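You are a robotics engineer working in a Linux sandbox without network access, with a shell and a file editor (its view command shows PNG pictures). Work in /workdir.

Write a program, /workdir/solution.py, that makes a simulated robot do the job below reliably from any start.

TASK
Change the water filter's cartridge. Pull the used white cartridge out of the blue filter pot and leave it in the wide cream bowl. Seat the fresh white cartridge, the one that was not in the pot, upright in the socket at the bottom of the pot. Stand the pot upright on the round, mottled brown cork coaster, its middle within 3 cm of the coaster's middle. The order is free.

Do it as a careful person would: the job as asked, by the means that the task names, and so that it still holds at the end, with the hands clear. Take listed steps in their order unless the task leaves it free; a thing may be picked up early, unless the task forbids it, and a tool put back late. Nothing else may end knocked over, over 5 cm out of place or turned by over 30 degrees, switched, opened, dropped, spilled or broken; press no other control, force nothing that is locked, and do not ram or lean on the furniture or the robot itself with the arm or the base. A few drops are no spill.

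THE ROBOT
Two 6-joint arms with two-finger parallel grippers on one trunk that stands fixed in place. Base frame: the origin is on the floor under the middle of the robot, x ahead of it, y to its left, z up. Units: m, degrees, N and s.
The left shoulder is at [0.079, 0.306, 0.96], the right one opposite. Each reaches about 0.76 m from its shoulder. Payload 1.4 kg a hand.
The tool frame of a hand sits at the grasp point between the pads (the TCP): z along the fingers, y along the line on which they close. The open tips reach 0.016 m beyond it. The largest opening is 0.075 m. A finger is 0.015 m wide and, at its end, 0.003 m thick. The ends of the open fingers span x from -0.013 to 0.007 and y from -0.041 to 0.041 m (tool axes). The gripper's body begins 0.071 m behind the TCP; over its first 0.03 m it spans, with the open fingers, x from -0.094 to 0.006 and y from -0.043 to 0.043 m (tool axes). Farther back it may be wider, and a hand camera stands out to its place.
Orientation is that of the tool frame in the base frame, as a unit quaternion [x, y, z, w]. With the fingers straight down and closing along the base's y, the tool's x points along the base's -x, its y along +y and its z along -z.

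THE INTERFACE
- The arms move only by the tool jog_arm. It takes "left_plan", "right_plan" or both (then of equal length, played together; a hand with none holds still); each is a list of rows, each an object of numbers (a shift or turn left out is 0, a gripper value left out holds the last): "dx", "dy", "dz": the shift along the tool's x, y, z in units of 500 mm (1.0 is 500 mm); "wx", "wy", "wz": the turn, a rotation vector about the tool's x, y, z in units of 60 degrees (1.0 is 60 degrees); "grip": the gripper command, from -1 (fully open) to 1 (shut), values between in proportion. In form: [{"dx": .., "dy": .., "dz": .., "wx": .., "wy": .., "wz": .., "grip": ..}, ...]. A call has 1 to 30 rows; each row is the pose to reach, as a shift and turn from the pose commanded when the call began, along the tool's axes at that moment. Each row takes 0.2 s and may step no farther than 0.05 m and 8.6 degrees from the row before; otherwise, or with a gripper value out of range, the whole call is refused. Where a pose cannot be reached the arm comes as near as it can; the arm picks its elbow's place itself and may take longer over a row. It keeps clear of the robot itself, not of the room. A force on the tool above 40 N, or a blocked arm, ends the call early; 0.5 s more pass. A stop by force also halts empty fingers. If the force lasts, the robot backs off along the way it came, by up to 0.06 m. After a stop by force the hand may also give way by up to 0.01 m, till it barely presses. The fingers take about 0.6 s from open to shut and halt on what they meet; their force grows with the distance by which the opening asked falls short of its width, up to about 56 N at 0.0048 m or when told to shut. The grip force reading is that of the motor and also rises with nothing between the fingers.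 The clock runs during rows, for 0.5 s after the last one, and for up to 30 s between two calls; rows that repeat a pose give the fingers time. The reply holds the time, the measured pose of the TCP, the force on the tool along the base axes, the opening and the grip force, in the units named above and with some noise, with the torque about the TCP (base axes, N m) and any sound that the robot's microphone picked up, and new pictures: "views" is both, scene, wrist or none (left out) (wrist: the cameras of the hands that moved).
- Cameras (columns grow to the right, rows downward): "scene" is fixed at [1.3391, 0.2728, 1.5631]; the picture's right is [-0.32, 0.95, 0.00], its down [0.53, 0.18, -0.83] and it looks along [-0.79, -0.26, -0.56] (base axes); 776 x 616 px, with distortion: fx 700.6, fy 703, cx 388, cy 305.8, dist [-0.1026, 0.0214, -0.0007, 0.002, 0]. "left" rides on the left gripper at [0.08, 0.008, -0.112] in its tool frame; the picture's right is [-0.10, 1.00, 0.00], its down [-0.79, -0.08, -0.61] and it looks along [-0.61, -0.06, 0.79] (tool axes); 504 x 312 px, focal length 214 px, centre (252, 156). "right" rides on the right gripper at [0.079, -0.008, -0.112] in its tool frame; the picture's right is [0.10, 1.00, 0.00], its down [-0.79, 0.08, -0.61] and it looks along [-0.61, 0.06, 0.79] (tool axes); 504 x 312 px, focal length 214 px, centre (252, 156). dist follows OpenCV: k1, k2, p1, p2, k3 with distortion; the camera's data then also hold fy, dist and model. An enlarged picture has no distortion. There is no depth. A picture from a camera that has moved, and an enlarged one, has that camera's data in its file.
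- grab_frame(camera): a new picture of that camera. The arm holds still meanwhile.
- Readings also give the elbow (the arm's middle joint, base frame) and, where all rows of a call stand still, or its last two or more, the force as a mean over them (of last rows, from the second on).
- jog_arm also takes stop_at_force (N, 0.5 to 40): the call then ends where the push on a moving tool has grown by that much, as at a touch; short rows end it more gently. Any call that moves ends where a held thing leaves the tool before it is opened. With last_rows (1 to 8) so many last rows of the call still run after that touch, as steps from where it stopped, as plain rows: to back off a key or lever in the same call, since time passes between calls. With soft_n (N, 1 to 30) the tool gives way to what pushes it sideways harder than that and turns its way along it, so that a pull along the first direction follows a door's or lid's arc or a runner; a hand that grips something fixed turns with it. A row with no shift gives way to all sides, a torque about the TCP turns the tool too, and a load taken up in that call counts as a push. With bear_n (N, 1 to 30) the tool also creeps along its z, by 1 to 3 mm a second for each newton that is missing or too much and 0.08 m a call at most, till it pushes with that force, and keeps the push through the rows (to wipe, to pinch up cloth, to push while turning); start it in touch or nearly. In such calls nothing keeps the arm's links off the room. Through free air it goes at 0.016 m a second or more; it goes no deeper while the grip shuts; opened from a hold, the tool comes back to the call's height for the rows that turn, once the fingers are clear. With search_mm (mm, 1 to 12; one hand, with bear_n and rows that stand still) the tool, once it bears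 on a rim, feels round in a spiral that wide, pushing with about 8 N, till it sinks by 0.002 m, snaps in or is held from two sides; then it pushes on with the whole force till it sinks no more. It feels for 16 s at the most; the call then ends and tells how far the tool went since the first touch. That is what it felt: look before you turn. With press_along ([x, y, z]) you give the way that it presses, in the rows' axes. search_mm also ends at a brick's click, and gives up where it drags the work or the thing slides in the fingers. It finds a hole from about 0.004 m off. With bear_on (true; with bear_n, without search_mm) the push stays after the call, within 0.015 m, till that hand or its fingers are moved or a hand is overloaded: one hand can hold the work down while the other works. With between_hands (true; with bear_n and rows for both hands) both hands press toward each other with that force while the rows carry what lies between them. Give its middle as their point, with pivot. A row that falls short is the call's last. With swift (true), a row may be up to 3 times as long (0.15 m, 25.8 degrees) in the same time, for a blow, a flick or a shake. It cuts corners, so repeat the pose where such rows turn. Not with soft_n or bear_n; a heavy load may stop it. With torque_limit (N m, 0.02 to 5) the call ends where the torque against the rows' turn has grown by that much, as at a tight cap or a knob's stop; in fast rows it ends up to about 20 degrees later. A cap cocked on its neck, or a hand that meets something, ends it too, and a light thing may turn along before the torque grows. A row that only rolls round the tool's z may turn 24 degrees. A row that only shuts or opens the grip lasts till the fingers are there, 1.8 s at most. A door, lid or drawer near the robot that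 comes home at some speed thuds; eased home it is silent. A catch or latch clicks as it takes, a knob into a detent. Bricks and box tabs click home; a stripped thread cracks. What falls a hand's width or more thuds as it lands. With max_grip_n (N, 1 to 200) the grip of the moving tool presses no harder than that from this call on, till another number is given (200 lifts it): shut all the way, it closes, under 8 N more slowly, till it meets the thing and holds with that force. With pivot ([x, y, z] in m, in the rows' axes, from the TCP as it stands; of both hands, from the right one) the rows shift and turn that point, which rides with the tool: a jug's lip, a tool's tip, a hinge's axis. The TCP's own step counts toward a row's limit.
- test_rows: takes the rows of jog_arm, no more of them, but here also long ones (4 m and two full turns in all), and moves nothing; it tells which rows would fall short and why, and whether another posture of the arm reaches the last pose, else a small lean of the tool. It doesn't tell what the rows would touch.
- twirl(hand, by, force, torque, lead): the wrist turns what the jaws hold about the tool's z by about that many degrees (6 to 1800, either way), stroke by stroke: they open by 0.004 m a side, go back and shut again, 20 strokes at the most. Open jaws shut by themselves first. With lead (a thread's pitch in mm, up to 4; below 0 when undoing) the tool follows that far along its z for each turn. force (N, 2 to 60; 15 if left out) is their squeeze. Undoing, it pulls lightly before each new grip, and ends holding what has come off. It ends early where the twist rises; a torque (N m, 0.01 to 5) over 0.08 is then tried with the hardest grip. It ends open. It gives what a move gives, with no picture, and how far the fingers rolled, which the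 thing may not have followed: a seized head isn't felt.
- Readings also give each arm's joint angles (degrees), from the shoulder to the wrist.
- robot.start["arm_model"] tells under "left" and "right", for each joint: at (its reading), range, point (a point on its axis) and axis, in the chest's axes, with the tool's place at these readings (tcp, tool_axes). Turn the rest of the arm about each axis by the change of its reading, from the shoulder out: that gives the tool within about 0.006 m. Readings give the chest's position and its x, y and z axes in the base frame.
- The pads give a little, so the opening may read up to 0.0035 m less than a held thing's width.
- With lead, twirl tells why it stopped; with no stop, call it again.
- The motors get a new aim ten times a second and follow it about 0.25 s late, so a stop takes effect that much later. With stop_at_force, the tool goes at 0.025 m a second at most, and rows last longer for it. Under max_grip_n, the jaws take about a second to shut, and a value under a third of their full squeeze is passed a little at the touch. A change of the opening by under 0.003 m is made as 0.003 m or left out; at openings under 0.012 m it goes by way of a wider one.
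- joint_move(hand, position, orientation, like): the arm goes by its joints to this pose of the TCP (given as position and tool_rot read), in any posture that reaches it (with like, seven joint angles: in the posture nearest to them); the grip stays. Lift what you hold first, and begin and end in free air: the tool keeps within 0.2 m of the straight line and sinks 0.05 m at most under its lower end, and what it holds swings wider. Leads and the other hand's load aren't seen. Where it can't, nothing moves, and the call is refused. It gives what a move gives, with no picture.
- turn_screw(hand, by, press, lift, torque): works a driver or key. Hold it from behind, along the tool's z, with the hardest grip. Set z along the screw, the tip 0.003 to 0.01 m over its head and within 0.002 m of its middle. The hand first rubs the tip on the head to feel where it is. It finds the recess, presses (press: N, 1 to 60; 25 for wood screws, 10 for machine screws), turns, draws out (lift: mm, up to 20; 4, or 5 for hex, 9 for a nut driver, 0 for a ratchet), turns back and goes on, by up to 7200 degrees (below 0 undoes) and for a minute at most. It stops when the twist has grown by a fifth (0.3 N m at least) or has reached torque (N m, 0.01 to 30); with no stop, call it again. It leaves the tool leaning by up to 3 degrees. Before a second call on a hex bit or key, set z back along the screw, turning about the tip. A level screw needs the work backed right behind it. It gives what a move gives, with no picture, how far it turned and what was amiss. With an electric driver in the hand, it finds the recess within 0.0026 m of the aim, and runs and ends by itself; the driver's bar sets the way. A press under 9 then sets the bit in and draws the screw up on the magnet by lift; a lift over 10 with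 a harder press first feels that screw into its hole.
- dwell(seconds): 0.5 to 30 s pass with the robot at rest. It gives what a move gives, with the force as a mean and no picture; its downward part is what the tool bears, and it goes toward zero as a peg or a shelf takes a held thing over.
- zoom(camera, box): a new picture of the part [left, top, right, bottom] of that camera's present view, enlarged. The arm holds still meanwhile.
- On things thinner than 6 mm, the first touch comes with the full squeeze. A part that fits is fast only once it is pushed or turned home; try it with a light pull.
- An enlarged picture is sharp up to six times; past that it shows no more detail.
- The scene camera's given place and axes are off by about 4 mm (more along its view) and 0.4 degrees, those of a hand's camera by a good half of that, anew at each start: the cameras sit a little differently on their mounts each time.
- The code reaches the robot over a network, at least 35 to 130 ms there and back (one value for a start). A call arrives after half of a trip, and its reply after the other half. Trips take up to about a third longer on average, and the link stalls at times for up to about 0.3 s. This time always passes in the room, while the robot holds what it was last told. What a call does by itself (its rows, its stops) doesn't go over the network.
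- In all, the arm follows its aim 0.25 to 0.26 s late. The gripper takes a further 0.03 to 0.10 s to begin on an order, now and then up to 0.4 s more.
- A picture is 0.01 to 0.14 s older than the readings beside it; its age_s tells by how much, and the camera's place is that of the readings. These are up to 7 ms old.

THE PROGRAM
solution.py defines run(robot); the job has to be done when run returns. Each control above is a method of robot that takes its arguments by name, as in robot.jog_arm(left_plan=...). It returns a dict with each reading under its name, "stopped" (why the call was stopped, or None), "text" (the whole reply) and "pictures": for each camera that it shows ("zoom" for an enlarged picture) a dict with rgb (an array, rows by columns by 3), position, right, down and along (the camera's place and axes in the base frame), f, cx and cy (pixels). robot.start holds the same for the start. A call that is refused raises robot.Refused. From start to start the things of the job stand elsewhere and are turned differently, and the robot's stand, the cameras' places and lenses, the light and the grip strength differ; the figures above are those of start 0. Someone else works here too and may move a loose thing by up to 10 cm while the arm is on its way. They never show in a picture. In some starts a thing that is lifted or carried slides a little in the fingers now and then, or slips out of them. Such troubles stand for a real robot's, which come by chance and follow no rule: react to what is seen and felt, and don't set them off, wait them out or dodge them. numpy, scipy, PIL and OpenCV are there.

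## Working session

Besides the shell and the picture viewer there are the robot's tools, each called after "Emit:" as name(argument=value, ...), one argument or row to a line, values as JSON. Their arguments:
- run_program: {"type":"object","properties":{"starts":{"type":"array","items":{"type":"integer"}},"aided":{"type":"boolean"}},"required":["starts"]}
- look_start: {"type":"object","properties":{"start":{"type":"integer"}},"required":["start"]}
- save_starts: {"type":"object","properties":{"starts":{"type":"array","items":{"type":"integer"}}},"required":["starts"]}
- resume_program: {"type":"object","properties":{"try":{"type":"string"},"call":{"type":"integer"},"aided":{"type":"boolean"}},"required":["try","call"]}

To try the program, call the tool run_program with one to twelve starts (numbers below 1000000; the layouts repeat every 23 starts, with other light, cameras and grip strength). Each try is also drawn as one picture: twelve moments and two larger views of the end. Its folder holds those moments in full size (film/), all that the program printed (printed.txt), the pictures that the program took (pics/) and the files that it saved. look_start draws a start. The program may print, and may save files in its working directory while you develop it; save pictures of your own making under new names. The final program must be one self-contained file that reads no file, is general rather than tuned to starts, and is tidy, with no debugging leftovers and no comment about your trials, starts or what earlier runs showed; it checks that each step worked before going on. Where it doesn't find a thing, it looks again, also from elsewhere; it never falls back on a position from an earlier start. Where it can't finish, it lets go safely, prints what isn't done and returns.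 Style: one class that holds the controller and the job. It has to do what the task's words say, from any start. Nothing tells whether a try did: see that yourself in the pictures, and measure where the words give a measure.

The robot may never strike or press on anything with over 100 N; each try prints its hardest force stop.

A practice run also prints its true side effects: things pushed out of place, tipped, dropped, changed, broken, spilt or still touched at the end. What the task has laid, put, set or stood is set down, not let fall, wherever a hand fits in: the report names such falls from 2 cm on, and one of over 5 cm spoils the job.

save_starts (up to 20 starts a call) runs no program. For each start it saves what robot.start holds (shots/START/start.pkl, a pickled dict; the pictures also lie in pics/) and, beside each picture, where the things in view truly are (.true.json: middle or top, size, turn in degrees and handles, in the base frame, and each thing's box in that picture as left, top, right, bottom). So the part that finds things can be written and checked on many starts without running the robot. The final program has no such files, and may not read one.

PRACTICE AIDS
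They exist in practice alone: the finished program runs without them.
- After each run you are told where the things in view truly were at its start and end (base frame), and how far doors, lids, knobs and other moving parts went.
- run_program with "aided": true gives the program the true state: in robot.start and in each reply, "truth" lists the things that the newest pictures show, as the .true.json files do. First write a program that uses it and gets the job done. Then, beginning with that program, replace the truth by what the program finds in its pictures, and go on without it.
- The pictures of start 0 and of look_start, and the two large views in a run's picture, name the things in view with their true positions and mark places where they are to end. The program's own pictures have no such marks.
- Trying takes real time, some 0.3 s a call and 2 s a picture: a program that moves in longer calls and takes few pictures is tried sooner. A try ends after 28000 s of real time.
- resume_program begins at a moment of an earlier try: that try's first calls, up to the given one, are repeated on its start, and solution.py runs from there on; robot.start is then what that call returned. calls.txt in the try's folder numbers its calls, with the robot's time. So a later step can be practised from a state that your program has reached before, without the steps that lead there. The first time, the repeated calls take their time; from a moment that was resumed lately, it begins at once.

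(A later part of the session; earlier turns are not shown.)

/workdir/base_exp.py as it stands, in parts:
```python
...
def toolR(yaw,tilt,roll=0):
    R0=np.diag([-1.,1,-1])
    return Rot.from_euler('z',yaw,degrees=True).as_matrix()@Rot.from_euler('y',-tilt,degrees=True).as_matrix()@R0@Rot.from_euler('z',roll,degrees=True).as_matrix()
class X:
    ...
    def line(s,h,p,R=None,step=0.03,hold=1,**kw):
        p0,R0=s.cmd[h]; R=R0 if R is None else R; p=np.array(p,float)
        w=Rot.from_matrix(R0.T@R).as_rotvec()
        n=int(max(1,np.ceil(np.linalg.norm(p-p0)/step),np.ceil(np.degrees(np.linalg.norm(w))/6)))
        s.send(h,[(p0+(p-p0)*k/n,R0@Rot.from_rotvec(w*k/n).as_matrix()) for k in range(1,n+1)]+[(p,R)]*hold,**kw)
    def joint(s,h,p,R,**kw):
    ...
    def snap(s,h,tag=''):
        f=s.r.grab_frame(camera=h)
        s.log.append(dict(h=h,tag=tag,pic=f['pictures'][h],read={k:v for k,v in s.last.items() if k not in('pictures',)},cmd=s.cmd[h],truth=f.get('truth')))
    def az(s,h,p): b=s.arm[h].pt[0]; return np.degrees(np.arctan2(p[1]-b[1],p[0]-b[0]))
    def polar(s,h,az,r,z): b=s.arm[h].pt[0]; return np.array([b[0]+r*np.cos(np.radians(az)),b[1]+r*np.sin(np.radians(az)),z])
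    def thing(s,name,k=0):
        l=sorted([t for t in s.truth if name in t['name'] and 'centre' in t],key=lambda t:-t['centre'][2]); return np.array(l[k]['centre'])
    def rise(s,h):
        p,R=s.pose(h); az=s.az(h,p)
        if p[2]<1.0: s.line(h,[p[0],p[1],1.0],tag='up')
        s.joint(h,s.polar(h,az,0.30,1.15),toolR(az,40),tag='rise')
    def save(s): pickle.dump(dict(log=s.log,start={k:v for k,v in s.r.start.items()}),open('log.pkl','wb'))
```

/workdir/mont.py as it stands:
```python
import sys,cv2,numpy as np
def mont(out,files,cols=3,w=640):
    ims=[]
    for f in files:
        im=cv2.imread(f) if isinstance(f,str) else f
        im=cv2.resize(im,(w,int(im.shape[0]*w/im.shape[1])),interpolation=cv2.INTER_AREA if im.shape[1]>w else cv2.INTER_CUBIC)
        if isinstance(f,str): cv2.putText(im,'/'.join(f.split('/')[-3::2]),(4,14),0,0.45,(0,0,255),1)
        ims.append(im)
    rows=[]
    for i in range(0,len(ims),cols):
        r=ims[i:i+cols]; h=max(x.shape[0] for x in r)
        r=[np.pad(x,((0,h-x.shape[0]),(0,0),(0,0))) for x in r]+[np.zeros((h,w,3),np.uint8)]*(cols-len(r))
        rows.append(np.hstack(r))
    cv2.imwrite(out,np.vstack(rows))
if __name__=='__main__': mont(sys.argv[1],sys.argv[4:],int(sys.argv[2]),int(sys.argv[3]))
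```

Emit:
run_program(
  starts=[19],
  aided=true,
)

```text
start 19: the program ran to its end; ended at 73 s after 81 calls; force stops 0; side effects: none; picture: runs/005_start19/film.png
truly, at the start (base frame, m): filter cartridge middle [0.47, -0.272, 0.978], turned -90.0 degrees; stoneware fruit bowl middle [0.77, 0.027, 0.948], turned -76.0 degrees; filter cartridge middle [0.708, -0.335, 0.958], turned 27.0 degrees; water filter pot middle [0.47, -0.272, 0.976], turned -90.0 degrees; cork coaster middle [0.43, -0.103, 0.917], turned -106.0 degrees
truly, at the end (base frame, m): filter cartridge middle [0.47, -0.272, 0.978], turned -90.0 degrees; stoneware fruit bowl middle [0.77, 0.027, 0.948], turned -76.0 degrees; filter cartridge middle [0.708, -0.335, 0.958], turned 27.0 degrees; water filter pot middle [0.47, -0.272, 0.976], turned -90.0 degrees; cork coaster middle [0.43, -0.103, 0.917], turned -106.0 degrees; island top drawer middle [0.783, -0.164, 0.783], slid to 0.0 (shut 0.0, open 0.44)
truly, parts that move: island top drawer slides from 0 (shut) to 440 (open) mm: 0 at the start, 0 to 0 on the way, 0 at the end
  
(-2, 0, 0) t 51.3 p [ 0.4689 -0.2714  1.0777] err mm [ 0.9  0.6 -2.3] deg [-0.2  0.6  0.4] F [3.8, -0.5, 2.6] w 0.0749 0.0  
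(-4, 0, 0) t 52.5 p [ 0.4666 -0.2713  1.0782] err mm [ 0.6  0.7 -1.8] deg [-0.2  0.6  0.4] F [3.6, 0.6, 2.0] w 0.0749 0.0  
(0, 0, 0) t 53.6 p [ 0.4668 -0.2715  1.0779] err mm [-3.2  0.5 -2.1] deg [-0.1  0.5  0.3] F [-2.6, 0.4, -1.6] w 0.0749 0.1  
(0, 2, 0) t 54.7 p [ 0.4668 -0.2703  1.0778] err mm [-3.2 -0.3 -2.2] deg [-0.1  0.5  0.3] F [-2.8, -0.5, -0.5] w 0.0749 0.1  
(0, 4, 0) t 55.9 p [ 0.4669 -0.268   1.078 ] err mm [-3.1 -0.  -2. ] deg [-0.   0.5  0.3] F [-1.6, -1.7, -2.2] w 0.0749 0.1  
(0, 6, 0) t 57.0 p [ 0.4665 -0.2665  1.0779] err mm [-3.5 -0.5 -2.1] deg [0.1 0.5 0.3] F [-2.0, -1.6, -1.8] w 0.0749 0.0  
(0, 4, 0) t 58.2 p [ 0.4667 -0.2671  1.0779] err mm [-3.3  0.9 -2.1] deg [0.  0.5 0.2] F [-1.7, -0.8, -2.1] w 0.0749 0.1  
(0, 2, 0) t 59.3 p [ 0.4669 -0.2684  1.078 ] err mm [-3.1  1.6 -2. ] deg [0.1 0.5 0.1] F [-3.7, -0.3, -3.1] w 0.0749 0.1  
(0, 0, 0) t 60.4 p [ 0.467  -0.2705  1.0782] err mm [-3.   1.5 -1.8] deg [-0.   0.5 -0.1] F [-2.4, 0.5, -2.6] w 0.0749 0.1  
(0, -2, 0) t 61.5 p [ 0.4671 -0.2722  1.0783] err mm [-2.9  1.8 -1.7] deg [ 0.   0.5 -0.2] F [-2.1, 0.2, -2.4] w 0.0749 0.1  
(0, -4, 0) t 62.7 p [ 0.4675 -0.274   1.0791] err mm [-2.5  2.  -0.9] deg [ 0.   0.4 -0.2] F [-2.1, -0.2, -2.3] w 0.0749 0.0  
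(0, 0, 0) t 63.9 p [ 0.4674 -0.2718  1.079 ] err mm [-2.6  0.2 -1. ] deg [-0.   0.4  0. ] F [-2.5, -0.7, -2.0] w 0.0749 0.0  
(0, 0, 3) t 65.0 p [ 0.4688 -0.2722  1.0847] err mm [-1.2 -0.2  1.7] deg [ 0.  -0.2 -0.1] F [-4.0, -1.4, -3.1] w 0.0749 0.1  
(0, 0, 6) t 66.1 p [ 0.4686 -0.2723  1.0862] err mm [-1.4 -0.3  0.2] deg [ 0.  -0.2 -0.1] F [-6.2, -1.0, -4.8] w 0.0749 0.1  
(0, 0, 9) t 67.3 p [ 0.4685 -0.2721  1.0898] err mm [-1.5 -0.1  0.8] deg [ 0.  -0.3 -0.1] F [-3.2, -0.8, -2.4] w 0.0749 0.1  
(0, 0, 6) t 68.4 p [ 0.4685 -0.272   1.0898] err mm [-1.5 -0.   3.8] deg [-0.  -0.3  0. ] F [-1.4, 0.0, 0.3] w 0.0749 0.1  
(0, 0, 3) t 69.5 p [ 0.4684 -0.272   1.0859] err mm [-1.6 -0.   2.9] deg [-0.  -0.1  0. ] F [1.4, -0.5, 1.3] w 0.0749 0.0  
(0, 0, 0) t 70.7 p [ 0.4688 -0.2724  1.0825] err mm [-1.2 -0.4  2.5] deg [-0.   0.1  0. ] F [1.0, -0.5, 1.8] w 0.0749 0.1  
(0, 0, -3) t 71.8 p [ 0.4684 -0.2721  1.0779] err mm [-1.6 -0.1  0.9] deg [ 0.   0.4 -0.1] F [3.1, 0.3, 1.6] w 0.0749 0.1  
(0, 0, -6) t 73.0 p [ 0.4689 -0.2721  1.0746] err mm [-1.1 -0.1  0.6] deg [ 0.   0.4 -0.1] F [2.1, 0.6, 2.7] w 0.0749 0.0
```

```bash
cd /workdir; head -18 runs/005_start19/printed.txt | cut -c1-200; ls runs/005_start19; python3 mont.py tmp/a.png 4 504 $(ls runs/005_start19/pics/*_right.png | sed -n 2,13p)
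```

```text
rise t 3.6 p [ 0.2812 -0.5027  1.1457] err mm [ 0.8  0.9 -4.3] deg [0.7 1.1 0.8] F [1.4, 0.3, -0.8] w 0.0749 0.1  
(0, -0.12, 1.13, 35, 0, 0) t 6.2 p [ 0.3515 -0.2813  1.1339] err mm [ 1.2 -1.1  3.9] deg [ 0.3 -0.8 -0.6] F [0.0, -0.9, 0.1] w 0.0749 0.1  
(0, -0.06, 1.13, 40, 0, 0) t 8.2 p [ 0.4068 -0.2773  1.1291] err mm [-3.3 -1.2 -0.9] deg [-0.   0.5 -0.3] F [-3.1, 0.6, -2.5] w 0.0749 0.0  
(0, 0, 1.13, 45, 0, 0) t 10.1 p [ 0.4666 -0.2728  1.1287] err mm [-3.4 -0.8 -1.3] deg [-0.   0.2  0. ] F [-4.2, -1.0, -3.8] w 0.0749 0.1  
(0, 0, 1.08, 45, 0, 0) t 12.2 p [ 0.4706 -0.2725  1.0775] err mm [ 0.6 -0.5 -2.5] deg [-0.   0.5  0. ] F [3.8, -0.4, 2.8] w 0.0749 0.1  
(0, 0, 1.08, 35, 0, 0) t 14.8 p [ 0.4691 -0.2728  1.0809] err mm [-0.9 -0.8  1. ] deg [ 0.  -0.5 -0.1] F [-3.9, -1.2, -3.5] w 0.0749 0.0  
(0, 0, 1.08, 55, 0, 0) t 18.5 p [ 0.4705 -0.2725  1.0781] err mm [ 0.5 -0.5 -1.9] deg [-0.1  0.8 -0.1] F [3.2, 1.3, 1.9] w 0.0749 0.0  
(0, -0.08, 1.1, 55, 0, 0) t 20.6 p [ 0.3939 -0.2781  1.1029] err mm [ 3.7 -0.6  2.9] deg [ 0.1 -0.4 -0. ] F [2.0, 0.2, 2.9] w 0.0749 0.0  
(15, -0.08, 1.1, 45, 0, 0) t 23.4 p [ 0.3733 -0.1943  1.099 ] err mm [ 0.2 -1.5 -1. ] deg [ 0.3 -0.5 -0.3] F [-1.0, -1.7, -1.5] w 0.0749 0.1  
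(-15, -0.08, 1.1, 45, 0, 0) t 25.5 p [ 0.3848 -0.3633  1.0992] err mm [ 0.   0.4 -0.8] deg [-0.3 -0.1  0.5] F [0.3, 0.9, -0.2] w 0.0749 0.1  
(0, -0.08, 1.1, 45, 20, 0) t 28.5 p [ 0.3901 -0.2789  1.0995] err mm [-0.1 -1.4 -0.5] deg [-0.2 -0.1 -0.5] F [-2.8, 0.6, -4.5] w 0.0749 0.1  
(0, -0.08, 1.1, 45, -20, 0) t 32.4 p [ 0.3891 -0.2768  1.0993] err mm [-1.1  0.7 -0.7] deg [0.1 0.1 0.6] F [-1.4, -1.3, -3.0] w 0.0749 0.1  
(0, -0.08, 1.12, 45, 0, 40) t 35.3 p [ 0.3889 -0.2764  1.1157] err mm [-1.3  1.1 -4.3] deg [-0.3  0.8  0.7] F [0.7, 1.5, -1.1] w 0.0749 0.1  
(0, -0.08, 1.12, 45, 0, -40) t 39.5 p [ 0.3893 -0.2776  1.1169] err mm [-0.9 -0.1 -3.1] deg [ 0.6  0.5 -0.4] F [0.2, -1.0, -1.8] w 0.0749 0.0  
(0, 0, 1.08, 45, 0, 0) t 43.2 p [ 0.4654 -0.2715  1.08  ] err mm [-4.6  0.5  0. ] deg [-0.2  0.3  0.4] F [-7.0, 0.0, -4.7] w 0.0749 0.1  
(2, 0, 0) t 44.4 p [ 0.4681 -0.2713  1.0791] err mm [-3.9  0.7 -0.9] deg [-0.2  0.4  0.5] F [-4.1, 0.8, -2.2] w 0.0749 0.0  
(4, 0, 0) t 45.6 p [ 0.469  -0.2713  1.079 ] err mm [-5.   0.7 -1. ] deg [-0.2  0.4  0.5] F [-4.1, -0.3, -3.1] w 0.0749 0.1  
(6, 0, 0) t 46.7 p [ 0.4718 -0.2713  1.0786] err mm [-4.2  0.7 -1.4] deg [-0.2  0.4  0.4] F [-5.1, 0.3, -2.9] w 0.0749 0.1  
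calls.txt
film
film.png
log.pkl
pics
printed.txt
solution.py
```

View /workdir/tmp/a.png

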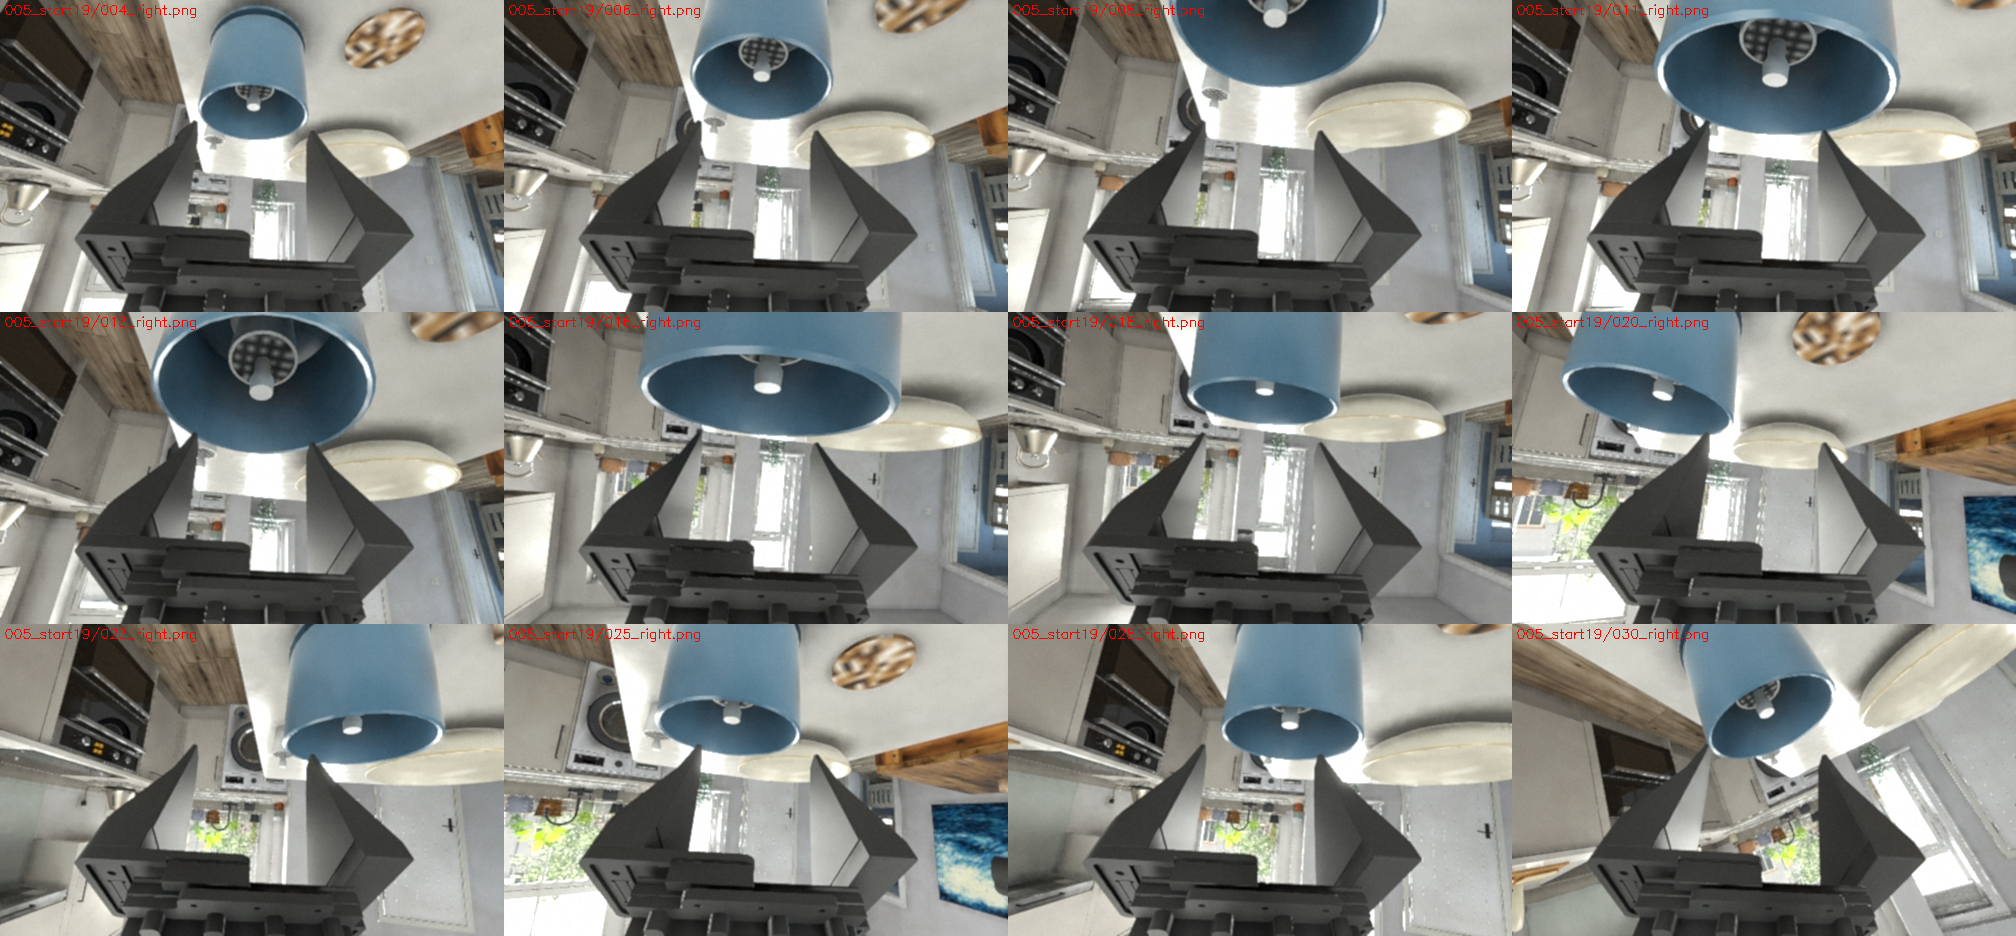

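```bash
cd /workdir; cat base_exp.py - > solution.py <<'EOF'
def proj(c,p):
    d=np.array(p)-c['position']; x=d@c['right']/(d@c['along']); y=d@c['down']/(d@c['along'])
    r=x*x+y*y; k=c['dist']; s=1+k[0]*r+k[1]*r*r
    return c['cx']+c['f']*x*s, c['cy']+c['fy']*y*s, c['f']/(d@c['along'])
def zs(robot,p,r):
    u,v,k=proj(robot.start['pictures']['scene'],p); r*=k
    return robot.zoom(camera='scene',box=[int(max(0,u-r)),int(max(0,v-r)),int(min(776,u+r)),int(min(616,v+r))])
def tr(x): print('   ',[(t['name'][:5],t['centre'],t['tilt']) for t in x.last['truth'] if 'centre' in t and t['name'][0] in 'fw'])
def run(robot):
    x=X(robot); h='right'
    x.rise(h)
    pot=x.thing('pot'); az=x.az(h,pot); r=np.linalg.norm((pot-x.arm[h].pt[0])[:2])
    t=45; R=toolR(az,t)
    x.joint(h,x.polar(h,az,r-0.03,1.09),R,grip=-0.1); x.snap(h)
    x.line(h,x.polar(h,az,r+.002,1.05)); x.snap(h)
    x.line(h,x.polar(h,az,r+.002,1.016),step=0.01,stop_at_force=15); x.snap(h); zs(robot,pot+[0,0,0.04],0.1)
    x.line(h,x.cmd[h][0],grip=1,hold=3,views='both'); tr(x); zs(robot,pot+[0,0,0.04],0.1)
    p=x.cmd[h][0].copy()
    for dz in (5,10,15,20,30,40,60,90,120):
        x.line(h,p+[0,0,dz/1000],step=0.005,views='both',tag=str(dz)); tr(x)
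    x.snap(h); zs(robot,pot+[0,0,0.07],0.12)
    x.save()
EOF
```

```text
(no output)
```

Emit:
run_program(
  starts=[19,7],
  aided=true,
)

```text
start 19: the program ran to its end; ended at 27 s after 21 calls; force stops 0; side effects: cartridge is still touched; picture: runs/006_start19/film.png
truly, at the start (base frame, m): filter cartridge middle [0.47, -0.272, 0.978], turned -90.0 degrees; stoneware fruit bowl middle [0.77, 0.027, 0.948], turned -76.0 degrees; filter cartridge middle [0.708, -0.335, 0.958], turned 27.0 degrees; water filter pot middle [0.47, -0.272, 0.976], turned -90.0 degrees; cork coaster middle [0.43, -0.103, 0.917], turned -106.0 degrees
truly, at the end (base frame, m): filter cartridge middle [0.467, -0.273, 1.091], turned -90.0 degrees; stoneware fruit bowl middle [0.77, 0.027, 0.948], turned -76.0 degrees; filter cartridge middle [0.708, -0.335, 0.958], turned 27.0 degrees; cartridge seat in the filter pot top [0.47, -0.272, 0.933], turned -90.0 degrees; water filter pot middle [0.47, -0.272, 0.976], turned -90.0 degrees; cork coaster middle [0.43, -0.103, 0.917], turned -106.0 degrees
truly, parts that move: island top drawer slides from 0 (shut) to 440 (open) mm: 0 at the start, 0 to 0 on the way, 0 at the end
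 F [-1.6, 0.8, 0.7] w 0.0409 0.0  
 t 11.0 p [ 0.4722 -0.2741  1.0207] err mm [ 0.2 -2.2  4.7] deg [ 0.2 -0.4 -0.2] F [0.7, -0.5, 1.9] w 0.0409 0.1  
 t 12.9 p [ 0.4722 -0.2725  1.0209] err mm [ 0.2 -0.6  4.9] deg [ 0.1 -0.4  0.1] F [1.2, 0.4, 2.4] w 0.0162 50.5  
    [('filte', [0.47, -0.274, 0.978], 1), ('filte', [0.708, -0.335, 0.958], 0), ('water', [0.47, -0.272, 0.976], 0)]
5 t 14.1 p [ 0.4722 -0.2725  1.021 ] err mm [ 0.2 -0.6  0. ] deg [ 0.1 -0.4  0.1] F [-1.9, -1.7, -1.4] w 0.0162 49.9  
    [('filte', [0.47, -0.274, 0.978], 1), ('filte', [0.708, -0.335, 0.958], 0), ('water', [0.47, -0.272, 0.976], 0)]
10 t 15.3 p [ 0.4709 -0.2723  1.0228] err mm [-1.1 -0.4 -3.2] deg [ 0.2 -0.1  0. ] F [-3.2, -1.2, -3.0] w 0.0162 49.9  
    [('filte', [0.469, -0.274, 0.98], 1), ('filte', [0.708, -0.335, 0.958], 0), ('water', [0.47, -0.272, 0.976], 0)]
15 t 16.3 p [ 0.4705 -0.2723  1.0277] err mm [-1.5 -0.4 -3.3] deg [ 0.1 -0.1 -0. ] F [-1.7, 0.1, -3.7] w 0.0162 50.0  
    [('filte', [0.468, -0.274, 0.985], 1), ('filte', [0.708, -0.335, 0.958], 0), ('water', [0.47, -0.272, 0.976], 0)]
20 t 17.6 p [ 0.4702 -0.2718  1.0317] err mm [-1.8  0.1 -4.3] deg [0.1 0.1 0.1] F [-3.2, -1.3, -2.5] w 0.0162 49.5  
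    [('filte', [0.468, -0.273, 0.989], 1), ('filte', [0.708, -0.335, 0.958], 0), ('water', [0.47, -0.272, 0.976], 0)]
30 t 19.0 p [ 0.4684 -0.2719  1.0411] err mm [-3.6 -0.  -4.9] deg [0.2 0.6 0.1] F [-2.7, -0.8, -3.5] w 0.0162 50.2  
    [('filte', [0.466, -0.273, 0.999], 2), ('filte', [0.708, -0.335, 0.958], 0), ('water', [0.47, -0.272, 0.976], 0)]
40 t 20.4 p [ 0.4681 -0.272   1.0521] err mm [-3.9 -0.1 -3.9] deg [0.2 0.6 0.1] F [-4.0, -1.0, -3.5] w 0.0162 50.2  
    [('filte', [0.466, -0.273, 1.01], 2), ('filte', [0.708, -0.335, 0.958], 0), ('water', [0.47, -0.272, 0.976], 0)]
60 t 22.3 p [ 0.4684 -0.2725  1.0721] err mm [-3.6 -0.6 -3.9] deg [0.2 0.6 0.1] F [-4.2, 0.0, -3.8] w 0.0162 50.7  
    [('filte', [0.466, -0.273, 1.03], 2), ('filte', [0.708, -0.335, 0.958], 0), ('water', [0.47, -0.272, 0.976], 0)]
90 t 24.5 p [ 0.4679 -0.2719  1.1016] err mm [-4.1 -0.  -4.4] deg [0.2 0.6 0.1] F [-4.0, -0.3, -3.8] w 0.0162 49.6  
    [('filte', [0.465, -0.273, 1.059], 2), ('filte', [0.708, -0.335, 0.958], 0), ('water', [0.47, -0.272, 0.976], 0)]
120 t 26.8 p [ 0.4696 -0.2718  1.1332] err mm [-2.4  0.1 -2.8] deg [0.2 0.5 0.1] F [-3.0, -0.6, -4.1] w 0.0162 49.9  
    [('filte', [0.467, -0.273, 1.091], 2), ('filte', [0.708, -0.335, 0.958], 0), ('water', [0.47, -0.272, 0.976], 0)]

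start 7: the program ran to its end; ended at 28 s after 22 calls; force stops 0; side effects: cartridge is still touched; picture: runs/006_start7/film.png
truly, at the start (base frame, m): filter cartridge middle [0.431, -0.05, 0.978], turned -90.0 degrees; stoneware fruit bowl middle [0.773, 0.182, 0.948], turned 146.0 degrees; filter cartridge middle [0.658, -0.204, 0.958], turned 34.0 degrees; water filter pot middle [0.431, -0.05, 0.976], turned -90.0 degrees; cork coaster middle [0.448, 0.117, 0.917], turned 8.0 degrees
truly, at the end (base frame, m): filter cartridge middle [0.427, -0.052, 1.093], turned -90.0 degrees; stoneware fruit bowl middle [0.773, 0.182, 0.948], turned 146.0 degrees; filter cartridge middle [0.658, -0.204, 0.958], turned 34.0 degrees; water filter pot middle [0.431, -0.05, 0.976], turned -90.0 degrees; cork coaster middle [0.448, 0.117, 0.917], turned 8.0 degrees
0.0409 0.0  
 t 12.5 p [ 0.4335 -0.0495  1.0173] err mm [ 0.8 -0.6  1.3] deg [ 0.   0.1 -0.1] F [1.5, 1.6, 1.5] w 0.0409 0.1  
 t 14.2 p [ 0.4335 -0.0496  1.0173] err mm [ 0.8 -0.7  1.3] deg [ 0.1  0.2 -0.2] F [1.0, -0.3, 1.4] w 0.0168 55.4  
    [('filte', [0.431, -0.051, 0.978], 1), ('filte', [0.658, -0.204, 0.958], 0), ('water', [0.431, -0.05, 0.976], 0)]
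5 t 15.3 p [ 0.4329 -0.0502  1.0176] err mm [ 0.2 -1.3 -3.4] deg [-0.1  0.4 -0.2] F [-2.2, -1.5, -4.0] w 0.0168 55.3  
    [('filte', [0.431, -0.051, 0.978], 1), ('filte', [0.658, -0.204, 0.958], 0), ('water', [0.431, -0.05, 0.976], 0)]
10 t 16.4 p [ 0.4319 -0.0505  1.0211] err mm [-0.8 -1.6 -4.9] deg [-0.2  0.6 -0.2] F [-2.7, -1.6, -2.2] w 0.0168 54.9  
    [('filte', [0.43, -0.052, 0.982], 1), ('filte', [0.658, -0.204, 0.958], 0), ('water', [0.431, -0.05, 0.976], 0)]
15 t 17.4 p [ 0.4317 -0.0512  1.0267] err mm [-1.  -2.3 -4.3] deg [-0.2  0.7 -0.2] F [1.2, 0.3, -1.2] w 0.0168 55.1  
    [('filte', [0.429, -0.052, 0.987], 1), ('filte', [0.658, -0.204, 0.958], 0), ('water', [0.431, -0.05, 0.976], 0)]
20 t 18.6 p [ 0.4314 -0.0511  1.0304] err mm [-1.3 -2.2 -5.6] deg [-0.3  0.7 -0.2] F [-1.9, -2.1, -3.5] w 0.0168 54.9  
    [('filte', [0.429, -0.052, 0.991], 1), ('filte', [0.658, -0.204, 0.958], 0), ('water', [0.431, -0.05, 0.976], 0)]
30 t 20.0 p [ 0.4307 -0.0515  1.0415] err mm [-2.  -2.6 -4.5] deg [-0.4  0.8 -0.2] F [-4.0, -3.3, -2.7] w 0.0168 55.0  
    [('filte', [0.428, -0.053, 1.002], 1), ('filte', [0.658, -0.204, 0.958], 0), ('water', [0.431, -0.05, 0.976], 0)]
40 t 21.4 p [ 0.4308 -0.0514  1.0517] err mm [-1.9 -2.5 -4.3] deg [-0.3  0.7 -0.2] F [-3.0, -2.2, -3.7] w 0.0168 55.9  
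    [('filte', [0.428, -0.052, 1.013], 1), ('filte', [0.658, -0.204, 0.958], 0), ('water', [0.431, -0.05, 0.976], 0)]
60 t 23.2 p [ 0.4305 -0.0518  1.0722] err mm [-2.2 -2.9 -3.8] deg [-0.3  0.7 -0.2] F [-6.4, -4.1, -6.5] w 0.0168 54.5  
    [('filte', [0.427, -0.053, 1.033], 1), ('filte', [0.658, -0.204, 0.958], 0), ('water', [0.431, -0.05, 0.976], 0)]
90 t 25.3 p [ 0.4307 -0.0515  1.103 ] err mm [-2.  -2.6 -3. ] deg [-0.3  0.7 -0. ] F [-4.7, -3.5, -5.4] w 0.0168 54.7  
    [('filte', [0.428, -0.052, 1.064], 1), ('filte', [0.658, -0.204, 0.958], 0), ('water', [0.431, -0.05, 0.976], 0)]
120 t 27.5 p [ 0.4302 -0.0509  1.1324] err mm [-2.5 -2.  -3.6] deg [-0.3  0.7 -0. ] F [-3.3, -2.7, -5.7] w 0.0168 54.9  
    [('filte', [0.427, -0.052, 1.093], 1), ('filte', [0.658, -0.204, 0.958], 0), ('water', [0.431, -0.05, 0.976], 0)]
```

```bash
cd /workdir; ls runs; ls runs/006_start19/pics/*.png | xargs -n1 basename | tr '\n' ' '; P=runs/006_start19/pics; Q=runs/006_start7/pics; python3 mont.py tmp/a.png 4 504 $(ls $P/*_right.png | sed -n '3p;5p;10p;12p;13p;15p') $(ls $P/*_zoom.png | tail -2) $(ls $Q/*_right.png | sed -n '5p;15p') $(ls $Q/*_zoom.png | tail -2)
```

```text
003_start3
004_start15
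004_start4
005_start19
006_start19
006_start7
000_left.png 000_right.png 000_scene.png 004_right.png 006_right.png 008_right.png 009_zoom.png 010_right.png 010_scene.png 011_zoom.png 012_right.png 012_scene.png 013_right.png 013_scene.png 014_right.png 014_scene.png 015_right.png 015_scene.png 016_right.png 016_scene.png 017_right.png 017_scene.png 018_right.png 018_scene.png 019_right.png 019_scene.png 020_right.png 020_scene.png 021_right.png 022_zoom.png 
```

View /workdir/tmp/a.png

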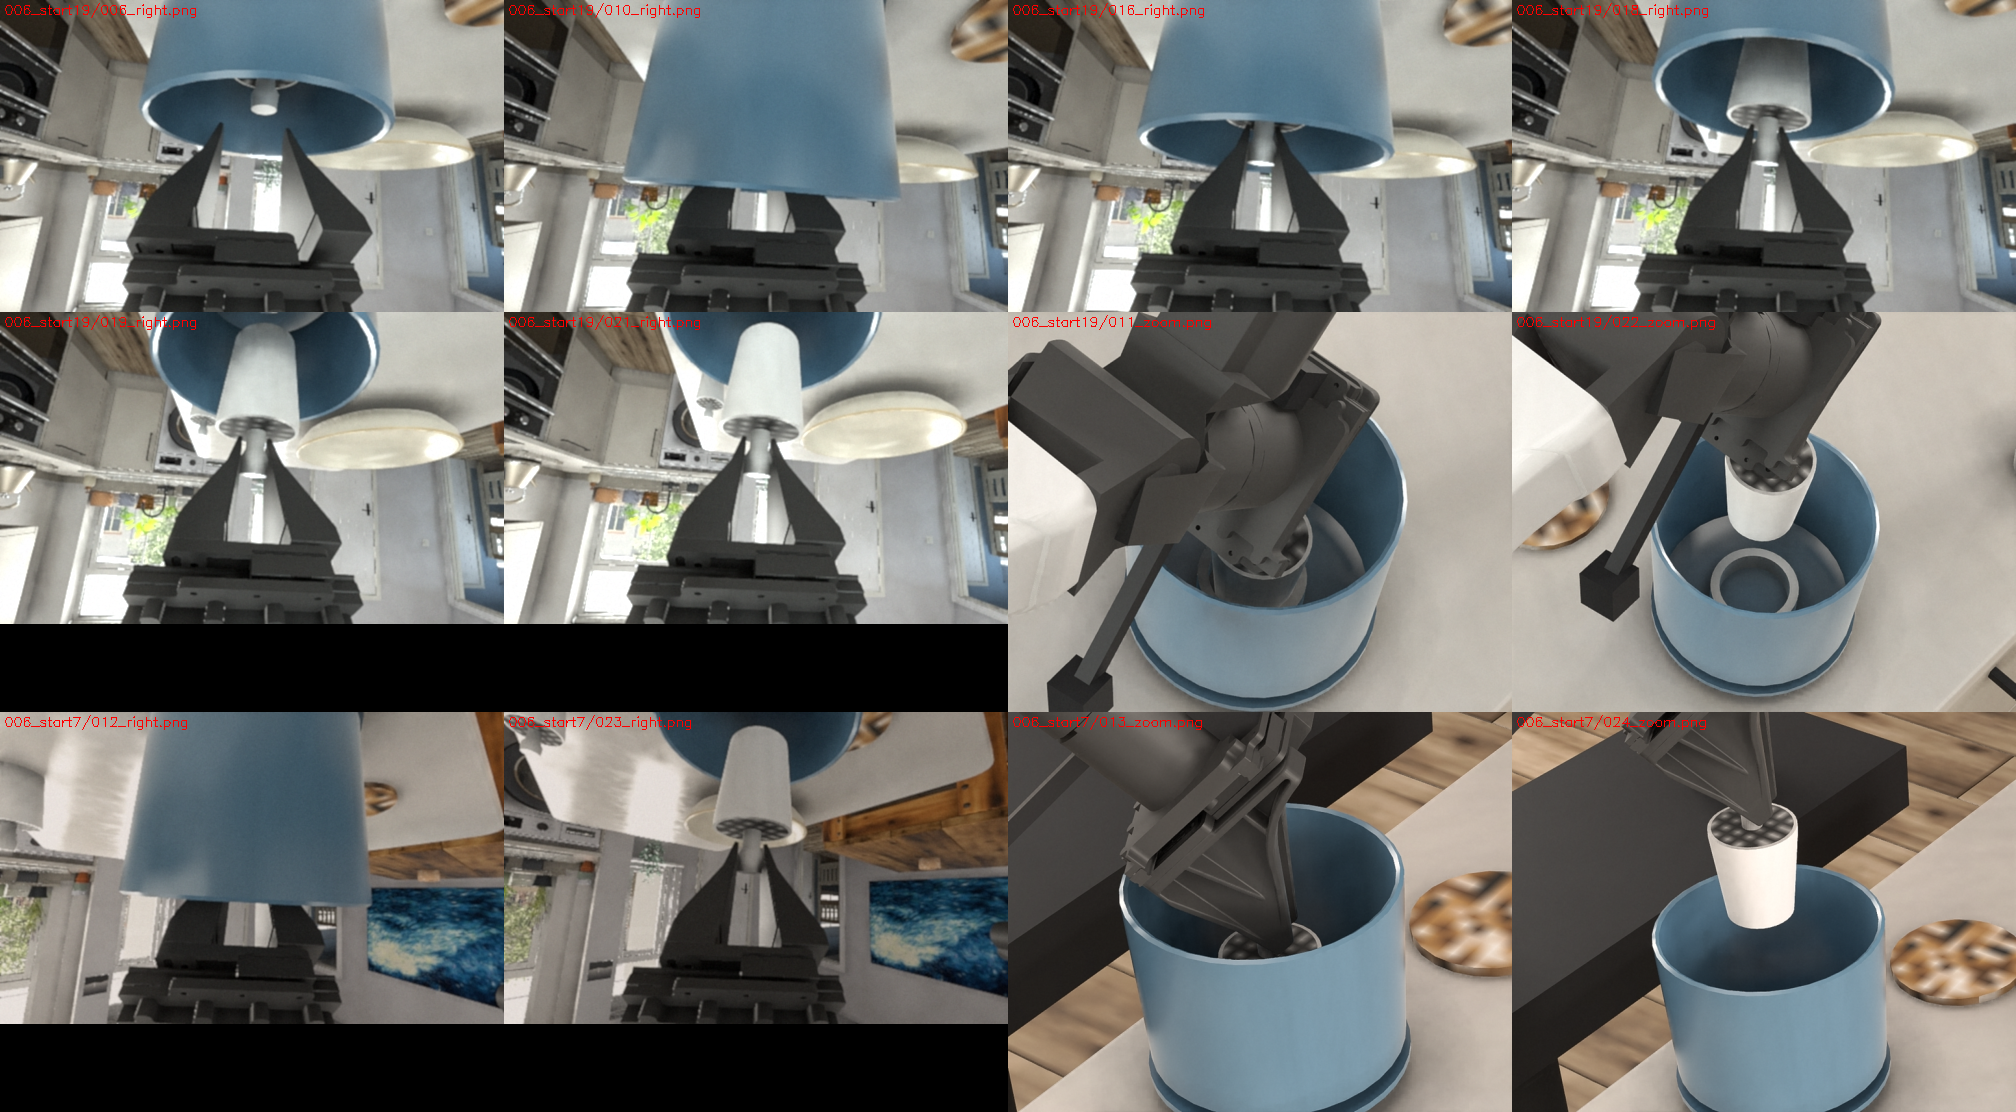

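```bash
cd /workdir; cat > solution.py <<'EOF'
import numpy as np, cv2, pickle
def proj(c,p):
    d=np.array(p)-c['position']; x=d@c['right']/(d@c['along']); y=d@c['down']/(d@c['along'])
    r=x*x+y*y; k=c['dist']; s=1+k[0]*r+k[1]*r*r
    return c['cx']+c['f']*x*s, c['cy']+c['fy']*y*s, c['f']/(d@c['along'])
def run(robot):
    s=robot.start; c=s['pictures']['scene']; out={}
    for t in s['truth']:
        if 'centre' not in t: continue
        n={'w':'pot','s':'bowl','c':'coaster','f':'fresh','i':None}[t['name'][0]]
        if n is None or (n=='fresh' and t['centre'][2]>0.97): continue
        u,v,k=proj(c,t['centre']); r=k*(max(t['size'])*0.6+0.025)
        z=robot.zoom(camera='scene',box=[int(max(0,u-r)),int(max(0,v-r)),int(min(776,u+r)),int(min(616,v+r))])
        out[n]=(z['pictures']['zoom'],t)
    pickle.dump(out,open('zooms.pkl','wb'))
EOF
```

```text
(no output)
```

Emit:
run_program(
  starts=[0,2,5,9,13,16,17,23],
  aided=true,
)

```text
start 0: the program ran to its end; ended at 0 s after 4 calls; force stops 0; side effects: none; picture: runs/007_start0/film.png
truly, at the start (base frame, m): filter cartridge middle [0.52, -0.068, 0.978], turned -90.0 degrees; stoneware fruit bowl middle [0.786, 0.087, 0.948], turned -176.0 degrees; filter cartridge middle [0.729, -0.25, 0.958], turned -61.0 degrees; water filter pot middle [0.52, -0.068, 0.976], turned -90.0 degrees; cork coaster middle [0.416, 0.094, 0.917], turned 57.0 degrees
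truly, at the end (base frame, m): filter cartridge middle [0.52, -0.068, 0.978], turned -90.0 degrees; stoneware fruit bowl middle [0.786, 0.087, 0.948], turned -176.0 degrees; filter cartridge middle [0.729, -0.25, 0.958], turned -61.0 degrees; water filter pot middle [0.52, -0.068, 0.976], turned -90.0 degrees; cork coaster middle [0.416, 0.094, 0.917], turned 57.0 degrees

start 2: the program ran to its end; ended at 1 s after 4 calls; force stops 0; side effects: none; picture: runs/007_start2/film.png
truly, at the start (base frame, m): filter cartridge middle [0.427, -0.05, 0.978], turned -90.0 degrees; stoneware fruit bowl middle [0.727, 0.243, 0.948], turned -102.0 degrees; filter cartridge middle [0.545, -0.11, 0.958], turned -21.0 degrees; water filter pot middle [0.427, -0.05, 0.976], turned -90.0 degrees; cork coaster middle [0.405, 0.11, 0.917], turned 80.0 degrees
truly, at the end (base frame, m): filter cartridge middle [0.427, -0.05, 0.978], turned -90.0 degrees; stoneware fruit bowl middle [0.727, 0.243, 0.948], turned -102.0 degrees; filter cartridge middle [0.545, -0.11, 0.958], turned -21.0 degrees; water filter pot middle [0.427, -0.05, 0.976], turned -90.0 degrees; cork coaster middle [0.405, 0.11, 0.917], turned 80.0 degrees

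start 5: the program ran to its end; ended at 1 s after 4 calls; force stops 0; side effects: none; picture: runs/007_start5/film.png
truly, at the start (base frame, m): filter cartridge middle [0.47, -0.038, 0.978], turned -90.0 degrees; stoneware fruit bowl middle [0.693, 0.289, 0.948], turned -72.0 degrees; filter cartridge middle [0.721, -0.069, 0.958], turned -125.0 degrees; water filter pot middle [0.47, -0.038, 0.976], turned -90.0 degrees; cork coaster middle [0.343, 0.222, 0.917], turned -52.0 degrees
truly, at the end (base frame, m): filter cartridge middle [0.47, -0.038, 0.978], turned -90.0 degrees; stoneware fruit bowl middle [0.693, 0.289, 0.948], turned -72.0 degrees; filter cartridge middle [0.721, -0.069, 0.958], turned -125.0 degrees; water filter pot middle [0.47, -0.038, 0.976], turned -90.0 degrees; cork coaster middle [0.343, 0.222, 0.917], turned -52.0 degrees

start 9: the program ran to its end; ended at 1 s after 4 calls; force stops 0; side effects: none; picture: runs/007_start9/film.png
truly, at the start (base frame, m): filter cartridge middle [0.52, 0.015, 0.978], turned -90.0 degrees; stoneware fruit bowl middle [0.799, 0.209, 0.948], turned 9.0 degrees; filter cartridge middle [0.642, -0.223, 0.958], turned -20.0 degrees; cartridge seat in the filter pot top [0.52, 0.015, 0.933], turned -90.0 degrees; water filter pot middle [0.52, 0.015, 0.976], turned -90.0 degrees; cork coaster middle [0.462, 0.165, 0.917], turned -62.0 degrees
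truly, at the end (base frame, m): filter cartridge middle [0.52, 0.015, 0.978], turned -90.0 degrees; stoneware fruit bowl middle [0.799, 0.209, 0.948], turned 9.0 degrees; filter cartridge middle [0.642, -0.223, 0.958], turned -20.0 degrees; cartridge seat in the filter pot top [0.52, 0.015, 0.933], turned -90.0 degrees; water filter pot middle [0.52, 0.015, 0.976], turned -90.0 degrees; cork coaster middle [0.462, 0.165, 0.917], turned -62.0 degrees

start 13: the program ran to its end; ended at 1 s after 4 calls; force stops 0; side effects: none; picture: runs/007_start13/film.png
truly, at the start (base frame, m): filter cartridge middle [0.611, 0.0, 0.978], turned -90.0 degrees; stoneware fruit bowl middle [0.918, 0.255, 0.948], turned -72.0 degrees; filter cartridge middle [0.659, -0.17, 0.958], turned 112.0 degrees; cartridge seat in the filter pot top [0.611, 0.0, 0.933], turned -90.0 degrees; water filter pot middle [0.611, 0.0, 0.976], turned -90.0 degrees; cork coaster middle [0.533, 0.219, 0.917], turned 159.0 degrees
truly, at the end (base frame, m): filter cartridge middle [0.611, 0.0, 0.978], turned -90.0 degrees; stoneware fruit bowl middle [0.918, 0.255, 0.948], turned -72.0 degrees; filter cartridge middle [0.659, -0.17, 0.958], turned 112.0 degrees; cartridge seat in the filter pot top [0.611, 0.0, 0.933], turned -90.0 degrees; water filter pot middle [0.611, 0.0, 0.976], turned -90.0 degrees; cork coaster middle [0.533, 0.219, 0.917], turned 159.0 degrees

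start 16: the program ran to its end; ended at 0 s after 4 calls; force stops 0; side effects: none; picture: runs/007_start16/film.png
truly, at the start (base frame, m): filter cartridge middle [0.52, 0.03, 0.978], turned -90.0 degrees; stoneware fruit bowl middle [0.818, 0.306, 0.948], turned -87.0 degrees; filter cartridge middle [0.681, -0.095, 0.958], turned 89.0 degrees; cartridge seat in the filter pot top [0.52, 0.03, 0.933], turned -90.0 degrees; water filter pot middle [0.52, 0.03, 0.976], turned -90.0 degrees; cork coaster middle [0.412, 0.204, 0.917], turned 36.0 degrees
truly, at the end (base frame, m): filter cartridge middle [0.52, 0.03, 0.978], turned -90.0 degrees; stoneware fruit bowl middle [0.818, 0.306, 0.948], turned -87.0 degrees; filter cartridge middle [0.681, -0.095, 0.958], turned 89.0 degrees; cartridge seat in the filter pot top [0.52, 0.03, 0.933], turned -90.0 degrees; water filter pot middle [0.52, 0.03, 0.976], turned -90.0 degrees; cork coaster middle [0.412, 0.204, 0.917], turned 36.0 degrees

start 17: the program ran to its end; ended at 0 s after 4 calls; force stops 0; side effects: none; picture: runs/007_start17/film.png
truly, at the start (base frame, m): filter cartridge middle [0.428, -0.05, 0.978], turned -90.0 degrees; stoneware fruit bowl middle [0.647, 0.209, 0.948], turned -93.0 degrees; filter cartridge middle [0.71, -0.138, 0.958], turned 142.0 degrees; water filter pot middle [0.428, -0.05, 0.976], turned -90.0 degrees; cork coaster middle [0.39, 0.148, 0.917], turned -4.0 degrees
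truly, at the end (base frame, m): filter cartridge middle [0.428, -0.05, 0.978], turned -90.0 degrees; stoneware fruit bowl middle [0.647, 0.209, 0.948], turned -93.0 degrees; filter cartridge middle [0.71, -0.138, 0.958], turned 142.0 degrees; water filter pot middle [0.428, -0.05, 0.976], turned -90.0 degrees; cork coaster middle [0.39, 0.148, 0.917], turned -4.0 degrees

start 23: the program ran to its end; ended at 0 s after 4 calls; force stops 0; side effects: none; picture: runs/007_start23/film.png
truly, at the start (base frame, m): filter cartridge middle [0.52, -0.068, 0.978], turned -90.0 degrees; stoneware fruit bowl middle [0.786, 0.087, 0.948], turned -176.0 degrees; filter cartridge middle [0.729, -0.25, 0.958], turned -61.0 degrees; water filter pot middle [0.52, -0.068, 0.976], turned -90.0 degrees; cork coaster middle [0.416, 0.094, 0.917], turned 57.0 degrees
truly, at the end (base frame, m): filter cartridge middle [0.52, -0.068, 0.978], turned -90.0 degrees; stoneware fruit bowl middle [0.786, 0.087, 0.948], turned -176.0 degrees; filter cartridge middle [0.729, -0.25, 0.958], turned -61.0 degrees; water filter pot middle [0.52, -0.068, 0.976], turned -90.0 degrees; cork coaster middle [0.416, 0.094, 0.917], turned 57.0 degrees
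```

Emit:
save_starts(
  starts=[40,41,42,43,44,45,46,47,48,49,50,51,52,53,54,55,56,57,58,59],
)

```text
shots/40: start.pkl, pics/000_scene.true.json, pics/000_right.true.json, pics/000_left.true.json
shots/41: start.pkl, pics/000_scene.true.json, pics/000_right.true.json, pics/000_left.true.json
shots/42: start.pkl, pics/000_scene.true.json, pics/000_right.true.json, pics/000_left.true.json
shots/43: start.pkl, pics/000_scene.true.json, pics/000_right.true.json, pics/000_left.true.json
shots/44: start.pkl, pics/000_scene.true.json, pics/000_right.true.json, pics/000_left.true.json
shots/45: start.pkl, pics/000_scene.true.json, pics/000_right.true.json, pics/000_left.true.json
shots/46: start.pkl, pics/000_scene.true.json, pics/000_right.true.json, pics/000_left.true.json
shots/47: start.pkl, pics/000_scene.true.json, pics/000_right.true.json, pics/000_left.true.json
shots/48: start.pkl, pics/000_scene.true.json, pics/000_right.true.json, pics/000_left.true.json
shots/49: start.pkl, pics/000_scene.true.json, pics/000_right.true.json, pics/000_left.true.json
shots/50: start.pkl, pics/000_scene.true.json, pics/000_right.true.json, pics/000_left.true.json
shots/51: start.pkl, pics/000_scene.true.json, pics/000_right.true.json, pics/000_left.true.json
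shots/52: start.pkl, pics/000_scene.true.json, pics/000_right.true.json, pics/000_left.true.json
shots/53: start.pkl, pics/000_scene.true.json, pics/000_right.true.json, pics/000_left.true.json
shots/54: start.pkl, pics/000_scene.true.json, pics/000_right.true.json, pics/000_left.true.json
shots/55: start.pkl, pics/000_scene.true.json, pics/000_right.true.json, pics/000_left.true.json
shots/56: start.pkl, pics/000_scene.true.json, pics/000_right.true.json, pics/000_left.true.json
shots/57: start.pkl, pics/000_scene.true.json, pics/000_right.true.json, pics/000_left.true.json
shots/58: start.pkl, pics/000_scene.true.json, pics/000_right.true.json, pics/000_left.true.json
shots/59: start.pkl, pics/000_scene.true.json, pics/000_right.true.json, pics/000_left.true.json
```

Emit:
save_starts(
  starts=[60,61,62,63,64,65,66,67,68,69,70,71,72,73,74,75,76,77,78,79],
)

```text
shots/60: start.pkl, pics/000_scene.true.json, pics/000_right.true.json, pics/000_left.true.json
shots/61: start.pkl, pics/000_scene.true.json, pics/000_right.true.json, pics/000_left.true.json
shots/62: start.pkl, pics/000_scene.true.json, pics/000_right.true.json, pics/000_left.true.json
shots/63: start.pkl, pics/000_scene.true.json, pics/000_right.true.json, pics/000_left.true.json
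shots/64: start.pkl, pics/000_scene.true.json, pics/000_right.true.json, pics/000_left.true.json
shots/65: start.pkl, pics/000_scene.true.json, pics/000_right.true.json, pics/000_left.true.json
shots/66: start.pkl, pics/000_scene.true.json, pics/000_right.true.json, pics/000_left.true.json
shots/67: start.pkl, pics/000_scene.true.json, pics/000_right.true.json, pics/000_left.true.json
shots/68: start.pkl, pics/000_scene.true.json, pics/000_right.true.json, pics/000_left.true.json
shots/69: start.pkl, pics/000_scene.true.json, pics/000_right.true.json, pics/000_left.true.json
shots/70: start.pkl, pics/000_scene.true.json, pics/000_right.true.json, pics/000_left.true.json
shots/71: start.pkl, pics/000_scene.true.json, pics/000_right.true.json, pics/000_left.true.json
shots/72: start.pkl, pics/000_scene.true.json, pics/000_right.true.json, pics/000_left.true.json
shots/73: start.pkl, pics/000_scene.true.json, pics/000_right.true.json, pics/000_left.true.json
shots/74: start.pkl, pics/000_scene.true.json, pics/000_right.true.json, pics/000_left.true.json
shots/75: start.pkl, pics/000_scene.true.json, pics/000_right.true.json, pics/000_left.true.json
shots/76: start.pkl, pics/000_scene.true.json, pics/000_right.true.json, pics/000_left.true.json
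shots/77: start.pkl, pics/000_scene.true.json, pics/000_right.true.json, pics/000_left.true.json
shots/78: start.pkl, pics/000_scene.true.json, pics/000_right.true.json, pics/000_left.true.json
shots/79: start.pkl, pics/000_scene.true.json, pics/000_right.true.json, pics/000_left.true.json
```

```bash
cd /workdir; cat > prof.py <<'EOF'
import pickle,numpy as np,cv2
from mont import mont
def proj(c,P):
    d=P-c['position']; z=d@c['along']
    return np.stack([c['cx']-.5+c['f']*(d@c['right'])/z, c['cy']-.5+c['f']*(d@c['down'])/z],-1)
ims=[]
for st,n in [(0,'pot'),(16,'pot'),(0,'bowl'),(0,'fresh'),(13,'fresh'),(23,'fresh'),(16,'bowl'),(17,'coaster'),(23,'pot')]:
    c,t=pickle.load(open(f'runs/007_start{st}/zooms.pkl','rb'))[n]
    im=c['rgb'][:,:,::-1].copy(); cv2.putText(im,f'{st} {n}',(10,30),0,1,(0,0,255),2)
    ims.append(im)
mont('tmp/a.png',ims,3,620)
EOF
python3 prof.py
```

```text
(no output)
```

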